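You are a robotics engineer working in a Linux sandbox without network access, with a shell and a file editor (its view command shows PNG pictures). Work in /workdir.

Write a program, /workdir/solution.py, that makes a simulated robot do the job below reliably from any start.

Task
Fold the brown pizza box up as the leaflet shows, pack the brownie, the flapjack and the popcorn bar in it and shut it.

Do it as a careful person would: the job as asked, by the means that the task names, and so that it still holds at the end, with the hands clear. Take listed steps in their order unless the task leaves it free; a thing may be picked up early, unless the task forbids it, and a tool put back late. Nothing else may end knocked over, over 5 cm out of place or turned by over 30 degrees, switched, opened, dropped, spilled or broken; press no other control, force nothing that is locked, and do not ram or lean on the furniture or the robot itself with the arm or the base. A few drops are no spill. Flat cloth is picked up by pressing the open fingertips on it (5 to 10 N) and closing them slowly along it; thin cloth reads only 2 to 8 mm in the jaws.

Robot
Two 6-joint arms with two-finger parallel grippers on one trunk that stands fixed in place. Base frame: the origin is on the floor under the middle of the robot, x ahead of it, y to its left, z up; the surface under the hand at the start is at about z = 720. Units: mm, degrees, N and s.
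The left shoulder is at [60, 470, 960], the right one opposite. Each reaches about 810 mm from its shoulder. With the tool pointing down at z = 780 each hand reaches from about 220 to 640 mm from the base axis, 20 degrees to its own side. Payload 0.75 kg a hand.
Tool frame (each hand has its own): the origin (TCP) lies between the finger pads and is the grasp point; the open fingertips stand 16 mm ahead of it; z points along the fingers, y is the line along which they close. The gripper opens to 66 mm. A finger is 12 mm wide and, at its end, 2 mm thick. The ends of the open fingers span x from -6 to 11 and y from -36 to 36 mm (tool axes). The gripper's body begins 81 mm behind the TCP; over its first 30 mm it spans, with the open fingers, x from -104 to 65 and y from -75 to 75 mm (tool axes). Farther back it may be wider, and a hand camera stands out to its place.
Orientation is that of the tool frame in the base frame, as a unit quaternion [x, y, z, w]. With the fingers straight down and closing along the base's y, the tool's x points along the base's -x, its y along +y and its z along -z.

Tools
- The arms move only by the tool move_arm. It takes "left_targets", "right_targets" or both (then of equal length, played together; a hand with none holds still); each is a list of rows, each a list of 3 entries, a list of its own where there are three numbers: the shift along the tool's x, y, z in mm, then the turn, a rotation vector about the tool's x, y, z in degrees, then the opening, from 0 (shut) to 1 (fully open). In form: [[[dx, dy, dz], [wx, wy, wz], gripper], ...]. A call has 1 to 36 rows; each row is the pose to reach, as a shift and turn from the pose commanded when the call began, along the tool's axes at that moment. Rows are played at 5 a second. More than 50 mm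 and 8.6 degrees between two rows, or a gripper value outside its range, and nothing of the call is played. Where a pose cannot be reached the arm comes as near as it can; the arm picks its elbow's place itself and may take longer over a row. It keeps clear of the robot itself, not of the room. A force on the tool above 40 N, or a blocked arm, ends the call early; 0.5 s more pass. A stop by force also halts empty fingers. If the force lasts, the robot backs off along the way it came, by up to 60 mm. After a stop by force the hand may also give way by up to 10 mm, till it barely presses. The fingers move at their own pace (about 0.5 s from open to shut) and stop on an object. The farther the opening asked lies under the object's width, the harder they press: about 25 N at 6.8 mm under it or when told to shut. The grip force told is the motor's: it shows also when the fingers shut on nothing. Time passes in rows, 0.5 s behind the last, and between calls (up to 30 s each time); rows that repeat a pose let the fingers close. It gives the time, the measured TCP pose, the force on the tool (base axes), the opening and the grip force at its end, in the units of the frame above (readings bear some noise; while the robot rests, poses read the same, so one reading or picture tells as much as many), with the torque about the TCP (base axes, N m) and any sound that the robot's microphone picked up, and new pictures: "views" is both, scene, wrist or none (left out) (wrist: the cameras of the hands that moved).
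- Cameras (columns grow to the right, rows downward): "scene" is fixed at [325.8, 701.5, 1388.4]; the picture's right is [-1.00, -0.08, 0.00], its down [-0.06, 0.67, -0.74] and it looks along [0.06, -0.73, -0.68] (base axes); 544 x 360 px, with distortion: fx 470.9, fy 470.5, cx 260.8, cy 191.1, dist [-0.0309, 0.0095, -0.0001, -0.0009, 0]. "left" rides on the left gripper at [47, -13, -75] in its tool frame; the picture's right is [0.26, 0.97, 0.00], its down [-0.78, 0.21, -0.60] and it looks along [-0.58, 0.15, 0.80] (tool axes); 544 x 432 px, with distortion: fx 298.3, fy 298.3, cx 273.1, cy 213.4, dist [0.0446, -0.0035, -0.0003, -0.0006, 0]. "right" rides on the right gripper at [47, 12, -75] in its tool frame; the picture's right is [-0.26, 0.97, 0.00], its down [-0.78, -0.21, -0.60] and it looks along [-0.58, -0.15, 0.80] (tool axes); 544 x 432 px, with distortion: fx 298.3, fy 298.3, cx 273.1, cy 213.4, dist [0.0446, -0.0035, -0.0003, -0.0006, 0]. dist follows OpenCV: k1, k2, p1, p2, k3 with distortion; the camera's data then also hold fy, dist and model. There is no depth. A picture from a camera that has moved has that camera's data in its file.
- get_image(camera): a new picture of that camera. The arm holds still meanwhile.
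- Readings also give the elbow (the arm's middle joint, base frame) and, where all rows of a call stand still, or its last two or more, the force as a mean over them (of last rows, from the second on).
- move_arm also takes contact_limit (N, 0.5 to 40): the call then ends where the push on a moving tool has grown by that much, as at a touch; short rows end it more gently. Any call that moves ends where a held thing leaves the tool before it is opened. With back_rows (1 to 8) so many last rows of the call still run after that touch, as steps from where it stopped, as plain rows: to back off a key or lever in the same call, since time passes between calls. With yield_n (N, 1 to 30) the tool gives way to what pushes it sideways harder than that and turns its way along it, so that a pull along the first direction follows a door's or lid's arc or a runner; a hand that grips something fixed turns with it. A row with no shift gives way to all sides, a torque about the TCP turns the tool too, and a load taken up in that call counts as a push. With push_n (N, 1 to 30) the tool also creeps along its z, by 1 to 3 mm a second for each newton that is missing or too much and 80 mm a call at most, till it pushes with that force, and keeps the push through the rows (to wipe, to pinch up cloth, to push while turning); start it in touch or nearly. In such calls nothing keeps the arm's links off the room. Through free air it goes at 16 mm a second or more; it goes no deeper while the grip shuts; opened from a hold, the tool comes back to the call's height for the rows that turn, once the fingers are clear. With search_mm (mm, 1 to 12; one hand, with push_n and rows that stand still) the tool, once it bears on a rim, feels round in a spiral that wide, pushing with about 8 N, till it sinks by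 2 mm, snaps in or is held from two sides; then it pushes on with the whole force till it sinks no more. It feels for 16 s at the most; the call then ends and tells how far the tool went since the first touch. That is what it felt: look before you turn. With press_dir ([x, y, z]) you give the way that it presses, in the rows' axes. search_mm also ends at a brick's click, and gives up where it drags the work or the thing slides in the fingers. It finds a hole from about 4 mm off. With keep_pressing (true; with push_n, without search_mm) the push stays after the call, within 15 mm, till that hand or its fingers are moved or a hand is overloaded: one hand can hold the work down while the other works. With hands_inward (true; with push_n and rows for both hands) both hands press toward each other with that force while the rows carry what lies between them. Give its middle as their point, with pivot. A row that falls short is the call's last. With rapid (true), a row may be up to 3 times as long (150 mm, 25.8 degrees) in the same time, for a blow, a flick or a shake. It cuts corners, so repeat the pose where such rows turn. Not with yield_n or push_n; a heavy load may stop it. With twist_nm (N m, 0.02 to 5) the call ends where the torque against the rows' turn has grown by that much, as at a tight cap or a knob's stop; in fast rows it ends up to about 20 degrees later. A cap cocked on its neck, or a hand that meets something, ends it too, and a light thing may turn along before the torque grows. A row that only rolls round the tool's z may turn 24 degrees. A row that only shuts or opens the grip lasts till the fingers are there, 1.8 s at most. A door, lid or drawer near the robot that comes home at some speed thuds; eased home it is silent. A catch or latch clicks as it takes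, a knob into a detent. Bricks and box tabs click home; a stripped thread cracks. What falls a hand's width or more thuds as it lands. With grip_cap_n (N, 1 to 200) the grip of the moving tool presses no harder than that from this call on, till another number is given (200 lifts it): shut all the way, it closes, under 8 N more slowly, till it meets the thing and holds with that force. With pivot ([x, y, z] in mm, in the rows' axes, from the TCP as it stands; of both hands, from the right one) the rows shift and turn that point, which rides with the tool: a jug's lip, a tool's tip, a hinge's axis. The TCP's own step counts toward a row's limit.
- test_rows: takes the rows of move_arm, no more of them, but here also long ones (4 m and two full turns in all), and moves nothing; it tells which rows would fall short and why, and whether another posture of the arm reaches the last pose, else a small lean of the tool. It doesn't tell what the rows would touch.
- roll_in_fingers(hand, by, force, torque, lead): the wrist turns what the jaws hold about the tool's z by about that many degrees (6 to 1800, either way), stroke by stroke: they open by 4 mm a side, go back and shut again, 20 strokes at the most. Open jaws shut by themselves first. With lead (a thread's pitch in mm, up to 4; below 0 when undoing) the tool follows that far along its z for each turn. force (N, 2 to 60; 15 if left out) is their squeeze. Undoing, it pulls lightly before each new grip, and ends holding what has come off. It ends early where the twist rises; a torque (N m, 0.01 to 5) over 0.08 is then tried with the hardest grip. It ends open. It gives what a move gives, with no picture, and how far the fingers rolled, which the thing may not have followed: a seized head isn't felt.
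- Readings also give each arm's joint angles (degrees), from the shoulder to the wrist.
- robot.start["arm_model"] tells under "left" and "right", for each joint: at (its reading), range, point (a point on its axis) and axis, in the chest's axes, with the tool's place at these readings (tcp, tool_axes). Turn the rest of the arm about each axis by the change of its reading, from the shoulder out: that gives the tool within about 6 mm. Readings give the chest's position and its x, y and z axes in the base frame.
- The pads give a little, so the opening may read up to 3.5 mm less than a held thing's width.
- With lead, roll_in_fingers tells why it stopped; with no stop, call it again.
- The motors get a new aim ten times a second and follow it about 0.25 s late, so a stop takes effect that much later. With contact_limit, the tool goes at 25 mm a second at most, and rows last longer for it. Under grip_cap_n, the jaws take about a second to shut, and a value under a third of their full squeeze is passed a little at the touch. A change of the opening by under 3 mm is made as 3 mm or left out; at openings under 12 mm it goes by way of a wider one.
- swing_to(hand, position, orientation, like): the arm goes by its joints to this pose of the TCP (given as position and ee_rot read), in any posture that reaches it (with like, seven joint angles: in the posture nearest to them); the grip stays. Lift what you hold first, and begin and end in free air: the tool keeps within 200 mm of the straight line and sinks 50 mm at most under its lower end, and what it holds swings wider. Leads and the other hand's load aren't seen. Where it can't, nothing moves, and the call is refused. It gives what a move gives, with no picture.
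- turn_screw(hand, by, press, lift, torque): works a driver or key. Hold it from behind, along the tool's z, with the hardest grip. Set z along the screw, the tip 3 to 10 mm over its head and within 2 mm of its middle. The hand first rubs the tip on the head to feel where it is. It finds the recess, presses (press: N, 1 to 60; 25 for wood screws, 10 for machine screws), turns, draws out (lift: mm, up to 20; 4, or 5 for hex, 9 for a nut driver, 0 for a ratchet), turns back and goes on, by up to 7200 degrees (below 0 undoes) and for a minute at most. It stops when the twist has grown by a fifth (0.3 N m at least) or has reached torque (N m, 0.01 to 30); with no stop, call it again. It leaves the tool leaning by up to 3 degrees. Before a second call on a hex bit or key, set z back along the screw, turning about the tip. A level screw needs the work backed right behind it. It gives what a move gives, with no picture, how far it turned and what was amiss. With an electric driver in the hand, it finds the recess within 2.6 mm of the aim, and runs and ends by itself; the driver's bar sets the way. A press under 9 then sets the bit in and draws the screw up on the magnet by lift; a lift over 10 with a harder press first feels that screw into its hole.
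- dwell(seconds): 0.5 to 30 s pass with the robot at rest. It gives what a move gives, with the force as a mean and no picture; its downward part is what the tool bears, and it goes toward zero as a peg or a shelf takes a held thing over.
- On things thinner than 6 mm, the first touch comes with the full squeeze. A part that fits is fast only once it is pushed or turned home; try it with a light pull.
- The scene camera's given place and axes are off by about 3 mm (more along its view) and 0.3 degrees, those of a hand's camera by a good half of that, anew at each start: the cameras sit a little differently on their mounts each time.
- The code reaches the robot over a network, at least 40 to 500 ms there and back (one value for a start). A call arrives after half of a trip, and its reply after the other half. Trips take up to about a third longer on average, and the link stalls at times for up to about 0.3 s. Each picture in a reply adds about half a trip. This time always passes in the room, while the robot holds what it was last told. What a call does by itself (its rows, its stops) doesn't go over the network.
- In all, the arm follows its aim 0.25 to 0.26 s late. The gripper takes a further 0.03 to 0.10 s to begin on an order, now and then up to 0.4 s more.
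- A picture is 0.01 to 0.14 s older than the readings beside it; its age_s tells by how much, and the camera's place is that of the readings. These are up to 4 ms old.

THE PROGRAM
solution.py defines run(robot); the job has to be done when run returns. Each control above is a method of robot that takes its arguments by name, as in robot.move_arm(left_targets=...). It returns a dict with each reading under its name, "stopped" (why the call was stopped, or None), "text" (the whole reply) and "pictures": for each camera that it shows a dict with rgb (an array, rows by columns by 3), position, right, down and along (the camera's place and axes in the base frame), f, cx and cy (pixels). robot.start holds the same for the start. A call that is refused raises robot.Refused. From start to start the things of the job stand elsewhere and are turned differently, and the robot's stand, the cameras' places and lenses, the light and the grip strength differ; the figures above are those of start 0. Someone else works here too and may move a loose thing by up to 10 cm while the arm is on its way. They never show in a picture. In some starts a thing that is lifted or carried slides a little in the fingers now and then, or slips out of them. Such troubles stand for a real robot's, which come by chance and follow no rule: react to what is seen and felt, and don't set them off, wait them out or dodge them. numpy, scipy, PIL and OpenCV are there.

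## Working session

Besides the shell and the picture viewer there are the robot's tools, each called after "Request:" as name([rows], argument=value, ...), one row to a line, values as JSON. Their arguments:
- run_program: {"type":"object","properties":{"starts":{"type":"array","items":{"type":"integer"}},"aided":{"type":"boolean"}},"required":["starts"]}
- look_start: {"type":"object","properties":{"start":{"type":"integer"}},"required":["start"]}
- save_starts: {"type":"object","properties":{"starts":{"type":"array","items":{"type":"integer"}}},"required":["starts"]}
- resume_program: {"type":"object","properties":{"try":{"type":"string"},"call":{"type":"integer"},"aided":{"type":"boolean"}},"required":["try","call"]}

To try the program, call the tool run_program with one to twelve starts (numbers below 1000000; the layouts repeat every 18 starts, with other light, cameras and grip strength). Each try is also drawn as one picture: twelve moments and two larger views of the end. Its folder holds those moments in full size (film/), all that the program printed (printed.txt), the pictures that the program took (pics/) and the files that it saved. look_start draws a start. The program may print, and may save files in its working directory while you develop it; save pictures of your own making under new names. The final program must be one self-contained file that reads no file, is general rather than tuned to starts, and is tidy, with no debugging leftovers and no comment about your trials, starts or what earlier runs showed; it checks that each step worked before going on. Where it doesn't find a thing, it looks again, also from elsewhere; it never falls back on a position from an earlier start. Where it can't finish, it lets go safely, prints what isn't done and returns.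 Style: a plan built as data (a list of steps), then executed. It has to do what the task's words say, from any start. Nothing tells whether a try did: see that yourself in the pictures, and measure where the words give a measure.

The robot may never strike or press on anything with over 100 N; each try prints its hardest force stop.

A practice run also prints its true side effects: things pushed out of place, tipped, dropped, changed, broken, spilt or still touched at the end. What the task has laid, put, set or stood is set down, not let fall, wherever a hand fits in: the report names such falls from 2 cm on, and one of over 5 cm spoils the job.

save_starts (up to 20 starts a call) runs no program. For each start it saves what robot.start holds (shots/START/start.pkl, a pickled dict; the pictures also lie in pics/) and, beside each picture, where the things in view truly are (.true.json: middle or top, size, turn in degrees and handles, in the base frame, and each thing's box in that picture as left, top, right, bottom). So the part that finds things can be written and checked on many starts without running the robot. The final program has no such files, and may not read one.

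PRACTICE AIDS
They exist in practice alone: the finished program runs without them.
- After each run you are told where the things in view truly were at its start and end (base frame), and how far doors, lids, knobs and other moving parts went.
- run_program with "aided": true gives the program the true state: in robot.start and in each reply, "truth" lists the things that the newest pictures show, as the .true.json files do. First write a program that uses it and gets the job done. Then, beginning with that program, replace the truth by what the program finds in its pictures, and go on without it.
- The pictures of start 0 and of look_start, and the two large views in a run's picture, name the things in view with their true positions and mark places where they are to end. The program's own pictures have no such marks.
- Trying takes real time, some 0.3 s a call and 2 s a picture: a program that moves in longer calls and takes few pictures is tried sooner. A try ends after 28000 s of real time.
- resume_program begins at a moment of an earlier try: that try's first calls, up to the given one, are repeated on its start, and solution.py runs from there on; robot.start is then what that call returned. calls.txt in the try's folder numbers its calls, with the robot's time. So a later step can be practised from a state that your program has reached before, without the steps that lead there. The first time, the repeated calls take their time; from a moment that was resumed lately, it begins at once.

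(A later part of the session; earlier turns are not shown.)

```bash
cd /workdir && ls src dev tmp && wc -l src/* dev/*.py
```

```text
dev:
aided.py
e1.py
e2.py
e3.py
e4.py
e5.py
e6.py
e7.py
e8.py
flat0.py
hook.py
kin0.py
lib0.py
lib1.py
loc.py
lock.py
mk.py
oracle.py
pinch.py
sim.py
tail.py
x0.py

src:
p1_kin.py
p2_box.py
p3_view.py
p4_track.py
p4b_things.py
p5_rig.py
p6_plan.py
p7_fold.py
p9_job.py

tmp:
a.png
avg.npy
b.png
base.py
cal.pkl
cal.py
cr.py
dry.py
ed.py
f.py
fing.py
fr.py
j.py
l.sh
lay.py
mont.py
o.sh
o.txt
rect.py
t1.py
t2.py
v.py
   117 src/p1_kin.py
   139 src/p2_box.py
   124 src/p3_view.py
   214 src/p4_track.py
    18 src/p4b_things.py
   150 src/p5_rig.py
   120 src/p6_plan.py
   451 src/p7_fold.py
   171 src/p9_job.py
    64 dev/aided.py
    16 dev/e1.py
    35 dev/e2.py
    25 dev/e3.py
    31 dev/e4.py
    27 dev/e5.py
    22 dev/e6.py
    30 dev/e7.py
    24 dev/e8.py
    61 dev/flat0.py
    54 dev/hook.py
    26 dev/kin0.py
    25 dev/lib0.py
    60 dev/lib1.py
    43 dev/loc.py
    42 dev/lock.py
    10 dev/mk.py
    26 dev/oracle.py
    26 dev/pinch.py
   123 dev/sim.py
     4 dev/tail.py
    29 dev/x0.py
  2307 total
```

```bash
cd /workdir && cat src/p7_fold.py
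```

```text
# -------------------------------------------------------------- manoeuvres

def rest_angle(bent):
    """The angle that a crease springs back to."""
    return max(0.6 * (bent - 14), 0)


def bend_for(rest):
    return 14 + rest / 0.6


Way = namedtuple("Way", "ease hand how hold")
OWN_SIDE = {"left": -90, "right": 90}


def between(keys, step):
    """Rows of angles that lead from key to key, by at most this step."""
    keys = np.array(keys, float)
    return np.vstack([keys[0]] + [np.linspace(a, b, int(np.ceil(abs(b - a).max() / step)) + 1)[1:]
                                  for a, b in zip(keys, keys[1:])])


def slide(box, place):
    """The box on its way to another place (x, y, yaw)."""
    return [Box(np.r_[stage / (1, 1, 6), box.state[3:]])
            for stage in between(np.array([box.state[:3], place]) * (1, 1, 6), 25)]


def letting_go(hand, pose):
    loose = pose.but(push=(0, 0, 0))
    up = raised(hand, loose.but(opening=30), 105)
    return [loose, loose.but(2 * Z), loose.but(2 * Z, opening=30), up, up.but(opening=FULL_OPEN)]


def other_hand(hand):
    return HANDS[hand == "left"]


class Manoeuvre:
    """A piece of work for one hand, which can be done in several ways.

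    choices() lists the ways, best first; poses() gives the poses of one of them, beginning with the
    one from which the hand looks. All but the first `away` of them go with the box.
    """
    tries, away = 6, 0

    def holder(self, hand):
        """How this other hand holds the box meanwhile, if it has to."""
        return None


class Pin(Manoeuvre):
    """Shut fingers pin the bottom to the table."""

    def __init__(self, hand, places):
        self.hand, self.places = hand, places

    def choices(self, box):
        away = OWN_SIDE[self.hand]
        for place, lean, off, closing in product(self.places, (20, 34), (0, 35, -35), (90, -90, 0, 180)):
            yield self.hand, (vec(*place, CARD), hand_rot(away + off + closing, lean, away + off))

    def poses(self, box, place, rot):
        down = Pose.at(box, place, rot, 0)
        return [down.but(92 * Z, opening=FULL_OPEN), down.but(17 * Z), down, down.but(push=-18 * Z)]

    def perform(self, job, hand, how):
        _, above, *down = self.poses(job.box, *how)
        job.rig.move({hand: [above]}, pace=15, free=True)
        job.rig.move({hand: down}, pace=6)


class Clamp(Manoeuvre):
    """The fingers take a standing side by its rim, and lean it out so that its ears clear the floor."""
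    LEANING = 81.0

    def __init__(self, hands, sides):
        self.hands, self.sides = hands, sides

    def choices(self, box):
        for lean, v, hand, side, closing in product((15, 30, 42), (50, 15), self.hands, self.sides, (0, 180)):
            yield hand, (side, v * sin(OWN_SIDE[hand]), hand_rot(closing, lean, OWN_SIDE[hand]))

    def poses(self, box, side, v, rot):
        sign = np.sign(PANELS[INDEX[side]].corners[0, 0])
        rot = turn(Y, sign * (86 - box[side])) @ rot
        grip = Pose.at(box, box.on_panel(side, sign * (SIDE_U + 35), v), rot, 0)
        return [grip.but(65 * Z, opening=FULL_OPEN), grip.but(opening=36), grip]

    def perform(self, job, hand, how):
        _, around, grip = self.poses(job.box, *how)
        leaning = self.poses(job.box.folded({how[0]: min(job.box[how[0]], self.LEANING)}), *how)[-1]
        job.rig.move({hand: [around]}, pace=15, free=True)
        job.rig.move({hand: [grip, grip.but(push=-10 * Z), leaning.but(push=-10 * Z)]})


class Carry(Clamp):
    """Slides the box over the table by a standing side."""

    def __init__(self, sides, place):
        super().__init__(HANDS[::-1], sides)
        self.place = place

    def poses(self, box, *how):
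        return super().poses(box, *how) + [Clamp.poses(self, stage, *how)[-1].but(Z) for stage in slide(box, self.place)]

    def perform(self, job, hand, how):
        _, around, *way = self.poses(job.box, *how)
        job.rig.move({hand: [around]}, pace=15, free=True)
        job.rig.move({hand: way}, pace=12)
        job.rig.tracker.expect(slide(job.box, self.place)[-1], [0])
        job.finish(hand, letting_go(hand, way[-1]), {})


class Look(Manoeuvre):
    """Aims a hand's camera at a point, about along a bearing, with the fingertips at a given height."""

    def __init__(self, hand, target, height, toward):
        self.hand, self.target, self.height, self.toward = hand, target, height, toward

    def choices(self, box):
        home = bearing(SHOULDER[self.hand] - self.target)
        for lean, off in product((0, 20, 35), (0, 30, -30, 60, -60, 100, -100)):
            yield self.hand, (hand_rot(self.toward + off + 90, lean, home),)

    def poses(self, box, rot):
        sight = rot @ (-0.5, 0, 1)
        return [Pose(self.target + sight * self.height / sight[2] - rot @ TIP, rot, FULL_OPEN)]


class Drag(Manoeuvre):
    """Both open fingertips press on the bottom and slide the box over the table."""
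    PRESS = 13.0

    def __init__(self, place):
        self.place = place

    def choices(self, box):
        for lean, hand, v, off, closing in product((0, 22), HANDS[::-1], (0, 40, -40), (0, 35, -35), (90, -90)):
            yield hand, (v, hand_rot(OWN_SIDE[hand] + off + closing, lean, OWN_SIDE[hand] + off))

    def poses(self, box, v, rot):
        return ([Pose.at(box, vec(0, v, 90), rot, FULL_OPEN)]
                + [Pose.at(stage, vec(0, v, CARD), rot, FULL_OPEN) for stage in slide(box, self.place)])

    def perform(self, job, hand, how):
        _, *way = self.poses(job.box, *how)
        job.rig.move({hand: [way[0].but(12 * Z)]}, pace=15, free=True)
        job.rig.move({hand: [way[0], way[0].but(push=-self.PRESS * Z)]}, pace=6, hold=1)
        job.rig.move({hand: [b.but(push=self.PRESS * (0.4 * unit(b.pos - a.pos) - Z)) for a, b in zip(way, way[1:])]},
                     pace=10)
        job.rig.tracker.expect(slide(job.box, self.place)[-1], [0])
        job.finish(hand, [way[-1].but(push=-self.PRESS * Z), way[-1], raised(hand, way[-1], 150)], {})


class Crease(Manoeuvre):
    """One fingertip pins the card behind a crease. The hand rolls about it and closes, so that the
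    other finger takes the panel's edge up and over. Each stroke leaves the panel standing higher."""
    tries, INWARD, CAPS, DRAG = 14, 9, (6, 12), 0
    TILTS, ROLL, PRESS, FLAT = (2.0, 2.0, 1.5, 2.6), 35.0, 20.0, 8.0

    def __init__(self, hinges, wanted):
        self.hinges, self.wanted, self.tilts = hinges, wanted, list(self.TILTS)
        first, last = (PANELS[INDEX[hinges[k]]] for k in (0, -1))
        self.out = -first.outward[-1]
        reach = (last.corners - first.corners[0]) @ self.out
        self.width = reach.max()
        self.middle = last.corners[reach > self.width - 1].mean(0) - self.width * self.out + CARD / 2 * Z

    def angle(self, box):
        return sum(box[name] for name in self.hinges)

    def done(self, job):
        return self.angle(job.box) >= self.wanted

    def stroke(self, start):
        """How far behind the crease the pin stands, and the panel's angle, the roll and the opening in turn."""
        flat, start = start < self.FLAT, start if start > 4 else 0
        behind = FULL_OPEN - (4.5 if self.width > 45 else 6) - self.width * (cos(start) + 0.03 * sin(start))
        behind, roll, stages = min(behind, self.width + 10), -self.tilts[0], []
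        end = 120 if start < 52 else 172 if start < 80 else 179
        for angle in start + np.r_[0, 0.9, 1.8, 2.7, 5.5, 9, np.linspace(13, end - start, int(end - start) // 6)]:
            along, outward = vec(cos(angle), sin(angle)), vec(sin(angle), -cos(angle))
            edge = vec(behind, -CARD / 2) + CARD / 2 * outward + self.width * along
            if not stages:
                depth = edge @ (-sin(roll), cos(roll)) if start < 45 else 14
            if not stages or angle < 84 + max(roll for _, roll, _ in stages):
                if stages and angle - roll > 55 and depth > 10:
                    depth -= 0.55 * (angle - stages[-1][0])
                roll = np.clip(bearing(edge) - np.degrees(np.arcsin(depth / np.linalg.norm(edge))), roll, self.ROLL)
                opening, depth = edge @ (cos(roll), sin(roll)), edge @ (-sin(roll), cos(roll))
                stages.append((angle, roll, opening - 0.1 * depth))
                if roll >= self.ROLL - 3 * flat and angle - roll < 47:
                    break
            else:
                tip = edge - depth * along
                stages.append((angle, bearing(tip), np.linalg.norm(tip)))
        return behind, stages

    def choices(self, box):
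        for along, hand, flip in product((0, 20, -20, 40, -40), HANDS[::-1], (1, -1)):
            if len(self.hinges) == 1 or abs(along) <= 20:
                yield hand, (along, flip)

    def pose(self, box, how, behind, roll, opening):
        along, flip = how
        sideways = np.cross(Z, self.out)
        rot = turn(sideways, -roll) @ np.column_stack([flip * sideways, flip * self.out, -Z])
        pin = self.middle + along * sideways - behind * self.out
        return Pose.at(box, pin + opening / 2 * flip * rot[:, 1], rot, opening)

    def poses(self, box, *how):
        behind, stages = self.stroke(self.angle(box))
        down = self.pose(box, how, behind, -self.tilts[0], FULL_OPEN)
        return ([down.but(Z * (35 + self.width * sin(min(self.angle(box), 90)))), down]
                + [self.pose(box, how, behind, roll, opening) for _, roll, opening in stages[4:]])

    def perform(self, job, hand, how):
        box, rig, start = job.box, job.rig, self.angle(job.box)
        behind, stages = self.stroke(start)
        down, out = self.poses(box, *how)[1], box.axes @ self.out
        self.tilts.append(self.tilts.pop(0))
        wedging = max(unit((SHOULDER[hand] - down.pos)[:2]) @ out[:2], 0) / self.ROLL

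        def pressed(angle, roll, opening, squeeze):
            """An arm that rolls away from its shoulder presses harder of itself."""
            inward = np.interp(angle, (25, 60, 140, 170), (0, 4, 5, 0)) if start >= self.FLAT else self.INWARD
            return self.pose(box, how, behind + self.DRAG * min(angle, 20) / 20, roll, opening).but(
                0, max(opening - squeeze, 0), (11 * wedging * roll - self.PRESS) * Z - inward * out)

        rig.move({hand: [down.but(12 * Z)]}, pace=15, free=True)
        rig.move({hand: [down, down.but(push=-self.PRESS * Z)]}, pace=6, hold=1)
        squeeze = FULL_OPEN if start < self.FLAT else 12 if start < 45 else 4
        if start < 45:
            rig.move({hand: [down.but(0, opening, -self.PRESS * Z) for opening in [max(stages[0][2] - squeeze, 0)] * 2]
                      + [pressed(*stage, squeeze) for stage in stages[:4]]}, grip_cap_n=self.CAPS[0])
        if self.FLAT <= start < 45:
            squeeze = np.clip(stages[3][2] - rig.measured(hand).opening + 3, 1, 9)
        rig.move({hand: [pressed(*stage, squeeze) for stage in stages[3 * (start < 45):]]},
                 pace=6, hold=20 * (start > 75), grip_cap_n=self.CAPS[1])
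        width = rig.measured(hand).opening
        behind -= (stages[-1][2] - width) / 2
        back = [(roll, opening + 4) for angle, roll, opening in stages[::-2] if angle > 121] or [(stages[-1][1], width)]
        back = [self.pose(box, how, behind, *stage).but(push=8 * (wedging * stage[0] - 1) * Z)
                for stage in between(back + [(back[-1][0] - 5, FULL_OPEN)], 9)]
        rig.arms[hand].pose.opening = back[0].opening = width + 4
        most = max(start, rest_angle(stages[-1][0])) + (45 if start < self.FLAT else 20)
        job.finish(hand, back + [back[-1].but(45 * Z, push=(0, 0, 0)), down.but(110 * Z)],
                   {name: (box[name] - 6, most) for name in self.hinges})


class Sweep(Manoeuvre):
    """A finger takes a panel round its crease, well past the angle that it is to keep."""

    def __init__(self, name, wanted):
        self.name, self.wanted = name, wanted
        self.side, self.signs = PANELS[INDEX[name]].parent, np.sign(PANELS[INDEX[name]].corners[0, :2])

    def done(self, job):
        return job.box[self.name] >= self.wanted

    def perform(self, job, hand, how):
        start = job.box[self.name]
        above, *way = self.poses(job.box, *how)
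        job.rig.move({hand: [above.but(opening=way[0].opening)] * 2 + way[:1]}, pace=15, free=True)
        self.overbend(job.rig, hand, way, start)
        back = [pose.but(push=(0, 0, 0)) for pose in way[:-9:-1]]
        up = raised(hand, back[-1], 90)
        job.finish(hand, back + [up, raised(hand, up.but(opening=FULL_OPEN), 130)], {self.name: (start - 6, 105)})


class Side(Sweep):
    """The outer finger of the open hand lifts a side by its raised edge and pulls it over."""

    def holder(self, hand):
        return Pin(hand, [(-u * self.signs[0], v * sin(OWN_SIDE[hand])) for u, v in ((20, 25), (40, 45), (20, 65))])

    def choices(self, box):
        for tilt, hand, lean, v, closing in product((10, 0), HANDS[::-1], (10, 25), (25, 50, 0), (180, 0)):
            rot = turn(Y, tilt * self.signs[0]) @ hand_rot(closing, lean, OWN_SIDE[hand])
            yield hand, (v * sin(OWN_SIDE[hand]), rot)

    def poses(self, box, v, rot):
        out, start, poses = self.signs[0] * X, box[self.name], []
        finger = FULL_OPEN / 2 * rot[:, 1] * np.sign(rot[:, 1] @ out)
        for angle in np.linspace(start, 151 if start < 75 else 153, 15):
            along, inward = cos(angle) * out + sin(angle) * Z, cos(angle) * Z - sin(angle) * out
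            edge = SIDE_U * out + vec(0, v, CARD / 2) + WALL * along - CARD / 2 * inward
            depth = np.interp(angle, (50, 90, 147), (np.clip(WALL * sin(start) - 3 - 0.1 * (angle - start), 5, 15), 15, 11))
            tip = edge - depth * (cos(max(angle, 76)) * out + sin(max(angle, 76)) * Z)
            push = np.interp(angle - start, (0, 15, 90), (0, 4, 7)) * inward - 2 * (angle < 50) * along
            poses.append(Pose.at(box, tip - finger, rot, FULL_OPEN, push - np.interp(angle, (125, 144), (0, 12)) * Z))
        before = poses[0].but(14 * box.axes @ out, push=(0, 0, 0))
        return [before.but(55 * Z), before] + poses

    def overbend(self, rig, hand, way, start):
        """The ears resist the last degrees, so the finger's height is corrected, and the crease given time."""
        rig.move({hand: way}, pace=8, hold=1)
        for rows in (3, 30):
            lack = np.clip((rig.measured(hand).pos - way[-1].pos)[2], 0, 5)
            rig.move({hand: [way[-1].but(push=rig.arms[hand].pose.push - lack * Z)]}, hold=rows)


class Ear(Sweep):
    """Shut fingers sweep an ear round until it nearly touches its side."""

    def holder(self, hand):
        return Clamp([hand], [self.side])

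    def choices(self, box):
        hand = "left" if self.signs[1] < 0 else "right"
        for lean, off, closing in product((8, 20, 30), (0, 40, -40), (90, -90, 0, 180)):
            yield hand, (hand_rot(OWN_SIDE[hand] + off + closing, lean, OWN_SIDE[hand] + off),)

    def poses(self, box, rot):
        section = (block((-11, 13), (-12, 12), [-6]) - TIP) @ rot.T
        poses = []
        for angle in np.linspace(box[self.name] - 16, bend_for(self.wanted + 7), 14):
            stage = box.folded({self.name: angle, self.side: min(box[self.side], Clamp.LEANING)})
            rim, face = (stage.on_panel(self.name, *self.signs * (134, EAR_V + 30), above) for above in (0, 1))
            inward = face - rim
            tip = rim + 22 * rot[:, 2]
            tip -= inward * (max((section @ inward).max(), 4) + (tip - rim) @ inward + CARD / 2)
            poses.append(Pose.at(box, tip, rot, 0, inward * 1.5 * bool(poses)))
        return [poses[0].but(60 * Z, opening=FULL_OPEN)] + poses

    def overbend(self, rig, hand, way, start):
        rig.move({hand: way}, pace=8, hold=25 if start > 65 else 5)


class Lock(Manoeuvre):
    """One finger lifts the front and pushes the inner wall over and down, the other backs the front
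    wall; a squeeze of the double wall then sends the tabs home."""
    HINGES = ("front", "top", "inner")
    ARC = [(12, 26, 12), (50, 60, 25), (75, 48, 20), (89, 45, 20), (89, 88, 25), (90, 90, 90)]

    def holder(self, hand):
        return Pin(hand, [(u, 45) for u in (0, 35, -35)])

    def done(self, job):
        return sum(job.box[name] for name in self.HINGES) > 250

    def choices(self, box):
        for first_lean, pitch, u, flip in product((26, 10), (0, 12, -12), (0, 20, -20), (90, -90)):
            yield "left", (u, flip, pitch, first_lean)

    def poses(self, box, u, flip, pitch, first_lean):
        start = [box[name] for name in self.HINGES]
        poses, depth = [], np.clip(box.on_panel("inner", u, -192.7)[2] - 4, 4, 16)
        for angles in between(np.maximum([start, *self.ARC], start), 7):
            stage, slope = box.folded(dict(zip(self.HINGES, angles))), angles.sum()
            face = max(slope, 80)
            tip = stage.on_panel("inner", u, -192.7, -CARD / 2) - depth * vec(0, -cos(face), sin(face))
            lean = np.interp(slope, (80, 140, 175, 235), (first_lean, 42, 36, 0))
            across, inward = vec(0, cos(lean), sin(lean)), vec(0, sin(angles[0]), cos(angles[0]))
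            backing = (tip - stage.on_panel("front", u, -WALL_V, -CARD / 2)) @ inward / (across @ inward)
            opening = min(backing + np.interp(angles[0], (50, 70), (20, 2)), np.interp(slope, (80, 135), (0, 60)))
            push = np.interp(slope, (50, 150, 210, 270), (3, 3, 5, 0)) * vec(0, sin(np.clip(slope, 80, 150)), cos(slope))
            poses.append(Pose.at(box, tip - (opening / 2 + 2 * (slope < 140)) * across,
                                 turn(X, lean) @ hand_rot(flip, pitch), opening, push))
        before = poses[0].but(-12 * box.axes[:, 1], push=(0, 0, 0))
        return [before.but(60 * Z, opening=FULL_OPEN), before] + poses

    def perform(self, job, hand, how):
        rig = job.rig
        above, before, *way = self.poses(job.box, *how)
        rig.move({hand: [above.but(opening=before.opening)] * 3 + [before]}, pace=15, free=True, grip_cap_n=200)
        rig.move({hand: way}, pace=6)
        squeeze = way[-1].but(opening=0, push=(0, 0, 0))
        rig.move({hand: [squeeze] * 3 + [squeeze.but(push=-22 * Z)] * 4 + [squeeze]}, grip_cap_n=12)
        loose = squeeze.but(opening=30)
        job.finish(hand, [loose] * 3 + [raised(hand, loose, 100), raised(hand, loose.but(opening=FULL_OPEN), 130)],
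                   {name: (10, 95) for name in self.HINGES})


class Lid(Manoeuvre):
    """The outer finger of the open hand takes the lid's far edge along the arc of its two creases."""

    def __init__(self, wanted, arc):
        self.wanted, self.arc = wanted, arc

    def holder(self, hand):
        return Pin(hand, [(u, v) for v, u in product((-20, -35), (0, 35))]) if self.wanted < 90 else None

    def done(self, job):
        return job.box["back"] + job.box["lid"] >= self.wanted

    def choices(self, box):
        for tilt, pitch, u, flip in product((10, 20), (0, 15), (0, 25), (90, -90)):
            yield "right", (u, turn(X, -tilt) @ hand_rot(flip, pitch))

    def poses(self, box, u, rot):
        start = vec(box["back"], box["lid"])
        depth = min(box.on_panel("lid", u, FLAP_V)[2] - 5, 22)
        keys = np.maximum(self.arc if depth > 6 else [(0, 48)], np.minimum(start + 14 * (depth > 6), (80, 88)))
        finger, poses = FULL_OPEN / 2 * rot[:, 1] * np.sign(rot[1, 1]), []
        for back, lid in between([start, *keys], 4):
            slope = back + lid
            overlap = np.interp(slope, (45, 70), (3, 0)) if depth > 6 else 4
            edge = box.folded({"back": back, "lid": lid}).on_panel("lid", u, FLAP_V + CARD / 2 - overlap, -CARD / 2)
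            tip = edge - depth * turn(X, max(slope, 75) if depth > 6 else slope + 90)[:, 1]
            push = turn(X, slope) @ (0, -overlap, np.interp(slope, (172, 180), (1, 9)))
            poses.append(Pose.at(box, tip - finger, rot, FULL_OPEN, push))
        before = poses[0].but(14 * box.axes @ turn(X, max(start.sum() - 90, 0))[:, 1], push=(0, 0, 0))
        return [before.but(55 * Z), before] + poses

    def perform(self, job, hand, how):
        _, before, *way = self.poses(job.box, *how)
        job.rig.move({hand: [before]}, pace=15, free=True)
        job.rig.move({hand: way}, pace=9, hold=5)
        back = [pose.but(push=(0, 0, 0)) for pose in way[:-min(len(way), 13):-2]]
        job.finish(hand, back + [back[-1].but(50 * Z)], {"back": (0, 92), "lid": (0, 95)})


class Pack(Manoeuvre):
    """Takes a bar gently by its long sides and sets it down across the box."""
    away = 2
    GRIP, OPEN, TIP_HEIGHT = 4.0, 58.0, 10.0

    def __init__(self, name, v):
        self.name, self.v, self.bar = name, v, None

    def done(self, job):
        self.bar = job.bars[self.name]
        return bool(np.all(abs(job.box.to_box(self.bar.corners) - (0, 3, 15)) < (76, 78, 20)))

    def choices(self, box):
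        for roll, pitch, hand, take, put in product((0, 10, 18), (0, 15, -15, 25, -25), HANDS, (0, 180), (0, 180)):
            if roll == 0 or self.v > 0:
                yield hand, (hand_rot(90, pitch), turn(Z, take), turn(X, roll) @ turn(Z, put))

    def poses(self, box, rot, take, put):
        grasp = Pose.at(self.bar, self.TIP_HEIGHT * Z, take @ rot, self.OPEN)
        foot = vec(0, self.v, CARD + BAR[1] / 2 * abs(put[2, 1]))
        down = Pose.at(box, foot + self.TIP_HEIGHT * put[:, 2], put @ rot, 0)
        return [grasp.but(75 * Z, opening=FULL_OPEN), grasp, down.but(80 * Z), down]

    def perform(self, job, hand, how):
        rig = job.rig
        _, grasp, over, down = self.poses(job.box, *how)
        rig.move({hand: [grasp.but(25 * Z)]}, pace=15, free=True)
        rig.move({hand: [grasp]}, pace=8)
        rig.move({hand: [grasp.but(opening=0)]}, hold=5, grip_cap_n=self.GRIP)
        up = grasp.but(85 * Z, opening=0)
        rig.move({hand: [up] + rig.arms[hand].swing(up, over)}, pace=20, free=True)
        rig.move({hand: [down.but(25 * Z)]}, pace=15, free=True)
        rig.move({hand: [down, down.but(push=-1.5 * Z)]}, pace=6)
        loose = down.but(opening=BAR[1] + 6)
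        job.finish(hand, [loose] * 4 + [loose.but(-60 * loose.rot[:, 2]), over.but(40 * Z, opening=FULL_OPEN)], {})
```

```bash
cd /workdir && cat src/p9_job.py
```

```text
# ------------------------------------------------------------------ the job

BEST_PLACE = vec(375, -50, 182)


class Job:
    """Carries out manoeuvres: chooses how, brings the box and the hands into place, and looks."""

    def __init__(self, robot):
        self.rig, self.room, self.bars = Rig(robot), None, {}

    @property
    def box(self):
        return self.rig.tracker.box

    def obstacles(self, box, taking_bar=False):
        """The points that the whole arm keeps clear of, and those that the fingers may touch."""
        bars = [fill(bar.top, 12) for bar in self.bars.values()]
        return np.vstack([self.room.points] + bars * (not taking_bar)), np.vstack([box_points(box)] + bars * taking_bar)

    def choose(self, manoeuvre, box, enough=1.0, least=0.5, other=()):
        """The first way with enough ease, else the easiest."""
        obstacles, best = self.obstacles(box, manoeuvre.away > 0), None
        for hand, how in manoeuvre.choices(box):
            poses, hold = manoeuvre.poses(box, *how), None
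            ease = self.room.ease(self.rig.arms[hand], poses, *obstacles, other, least)
            holder = manoeuvre.holder(other_hand(hand))
            if ease > least and holder:
                swept = np.vstack([arm_points(hand, pose) for pose in some(poses)])
                hold = self.choose(holder, box, enough, least, swept)
                ease = min(ease, hold.ease) if hold else least
            if ease > least:
                best, least = Way(ease, hand, how, hold), ease
                if ease >= enough:
                    break
        return best

    def leeway(self, manoeuvre, places):
        """For each place of the box, the most degrees that a way of doing it leaves to the joints' limits."""
        box, best = self.box, {}
        turns = np.array([turn(Z, yaw - box.yaw) for yaw in places[:, 2]])
        solid, card = self.obstacles(box, manoeuvre.away > 0)
        origins = np.c_[places[:, :2], np.full(len(places), TABLE_Z)]
        for hand, how in manoeuvre.choices(box):
            poses = manoeuvre.poses(box, *how)
            away, poses = poses[:manoeuvre.away], some(poses[manoeuvre.away:])
            if (not away or self.room.ease(self.rig.arms[hand], away, solid, card) > 0.5) and all(
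                    clearance(hand, pose, card, fingers=False) > 4 for pose in poses):
                leeway = self.rig.arms[hand].leeway(
                    [Pose(origins + turns @ (pose.pos - box.origin), turns @ pose.rot, 0) for pose in poses])
                best[hand] = np.maximum(leeway, best.get(hand, 0))
        for hand, holder in ((hand, manoeuvre.holder(other_hand(hand))) for hand in best):
            if holder:
                best[hand] = np.minimum(best[hand], self.leeway(holder, places))
        return np.max([np.zeros(len(places)), *best.values()], 0)

    def make_room(self, manoeuvre):
        """Slides the box to the nearest good place at which the manoeuvre can be done."""
        box, weights = self.box, (1.3, 1, 3)
        sides = [side for side in ("far side", "near side") if box[side] > 60]
        places = BEST_PLACE + np.array(list(product(range(-105, 121, 15), range(-220, 101, 20), range(-24, 25, 6))))
        if not sides:
            places = places[places[:, 2] == BEST_PLACE[2]] + (box.yaw - BEST_PLACE[2]) * Z
        mover = Clamp(HANDS, sides) if sides else Drag(box.state[:3])
        leeway, gaps = np.minimum(self.leeway(manoeuvre, places), self.leeway(mover, places)), self.room.gaps(box, places)
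        costs = (np.linalg.norm((places - BEST_PLACE) * weights, axis=1) + 12 * np.maximum(12 - leeway, 0)
                 + 0.2 * np.linalg.norm((places - box.state[:3]) * weights, axis=1) + 6 * np.maximum(25 - gaps, 0))
        costs[(leeway < 5) | (gaps < 12)] = np.inf
        least_gap = min(self.room.gaps(box, [box.state[:3]])[0] - 4, 8)
        for _ in range(40):
            place = places[costs.argmin()]
            mover = Carry(sides, place) if sides else Drag(place)
            if costs.min() == np.inf:
                break
            if (self.room.gaps(box, np.linspace(box.state[:3], place, 12)).min() > least_gap
                    and self.choose(manoeuvre, slide(box, place)[-1], 0.9, 0.9) and self.choose(mover, box)):
                return self.attempt(mover)
            costs += np.maximum(45 - np.linalg.norm((places - place) * weights, axis=1), 0)
            costs[(places == place).all(1)] = np.inf
        raise Trouble("there is no room for it")

    def travel(self, hand, goal):
        """Takes a hand through free air, parking the other if that is in the way."""
        other = self.rig.arms[other_hand(hand)]
        fixed = np.vstack(self.obstacles(self.box))
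        points = np.vstack([fixed, arm_points(other.hand, other.pose)])
        clear = clearance(hand, goal, arm_points(other.hand, other.pose)) > 12
        way = route(self.rig.arms[hand], goal, points) if clear else None
        if way is None:
            aside = route(other, parked(other.hand), np.vstack([fixed, arm_points(hand, self.rig.arms[hand].pose)]))
            way = route(self.rig.arms[hand], goal, np.vstack([fixed, arm_points(other.hand, parked(other.hand))]))
            if not (aside and way):
                raise Trouble(f"the {hand} hand finds no free way")
            self.rig.move({other.hand: aside}, free=True)
        self.rig.move({hand: way}, free=True, grip_cap_n=200)

    def visit(self, hand, target, height, toward):
        way = self.choose(Look(hand, target, height, toward), self.box)
        if way:
            self.travel(hand, Look(hand, target, height, toward).poses(self.box, *way.how)[0])
        return bool(way)

    def attempt(self, manoeuvre):
        way = self.choose(manoeuvre, self.box)
        if way is None:
            return self.make_room(manoeuvre)
        other = other_hand(way.hand)
        holder, poses = manoeuvre.holder(other), manoeuvre.poses(self.box, *way.how)
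        if way.hold:
            self.travel(other, holder.poses(self.box, *way.hold.how)[0])
        elif min(clearance(way.hand, pose, arm_points(other, self.rig.arms[other].pose)) for pose in poses) < 40:
            self.travel(other, parked(other))
        self.travel(way.hand, poses[0])
        self.look(HANDS if way.hold else [way.hand], {}, slid=3)
        if np.linalg.norm(manoeuvre.poses(self.box, *way.how)[1].pos - poses[1].pos) > 10:
            return None
        if way.hold:
            holder.perform(self, other, way.hold.how)
        return manoeuvre.perform(self, way.hand, way.how)

    def finish(self, hand, way, ranges):
        """Withdraws both hands and sees where the box is and where, within these ranges, its hinges are."""
        self.rig.move({hand: way}, pace=14, free=True)
        other = self.rig.arms[other_hand(hand)]
        cameras = [hand]
        if other.pose.push.any():
            self.rig.move({other.hand: letting_go(other.hand, other.pose)}, pace=20, free=True)
            cameras.append(other.hand)
        self.look(cameras, ranges, slid=20)

    def let_go(self):
        """Stops pressing, frees what the jaws hold and lifts both hands clear."""
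        for hand, arm in sorted(self.rig.arms.items(), key=lambda item: item[1].pose.push.any()):
            width = self.rig.measured(hand).opening
            loose = arm.pose.but(opening=min(width + 10 * (width > 1), FULL_OPEN), push=(0, 0, 0))
            up = raised(hand, loose, 130)
            self.rig.move({hand: [loose] * 3 + [up, up.but(opening=FULL_OPEN)]}, pace=12, grip_cap_n=200)
            self.rig.settle(hand)

    def carry_out(self, manoeuvre):
        for _ in range(manoeuvre.tries):
            if manoeuvre.done(self):
                return True
            try:
                self.attempt(manoeuvre)
            except Trouble:
                self.let_go()
                self.look(HANDS, {}, slid=30)
        return manoeuvre.done(self)


PLAN = [
    ("lift the far side's edge", Crease(["far side"], 12)),
    ("fold the far side up", Side("far side", 83)),
    ("lift the near side's edge", Crease(["near side"], 12)),
    ("fold the near side up", Side("near side", 83)),
    ("fold the far back ear in", Ear("far back ear", 86)),
    ("fold the near back ear in", Ear("near back ear", 86)),
    ("fold the far front ear in", Ear("far front ear", 78)),
    ("fold the near front ear in", Ear("near front ear", 78)),
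    ("lift the front's edge", Crease(["top", "inner"], 12)),
    ("fold the front up, over and down", Lock()),
    ("fold the near wing in", Crease(["near wing"], 89)),
    ("fold the far wing in", Crease(["far wing"], 89)),
    ("fold the flap in", Crease(["flap"], 89)),
    ("fold the back wall up", Lid(40, [(14, 14), (72, 42)])),
    ("pack the brownie", Pack("brownie", 56)),
    ("pack the flapjack", Pack("flapjack", 7)),
    ("pack the popcorn bar", Pack("popcorn bar", -41)),
    ("shut the lid", Lid(174, [(14, 14), (77, 62), (80, 88), (90, 90)])),
]
```

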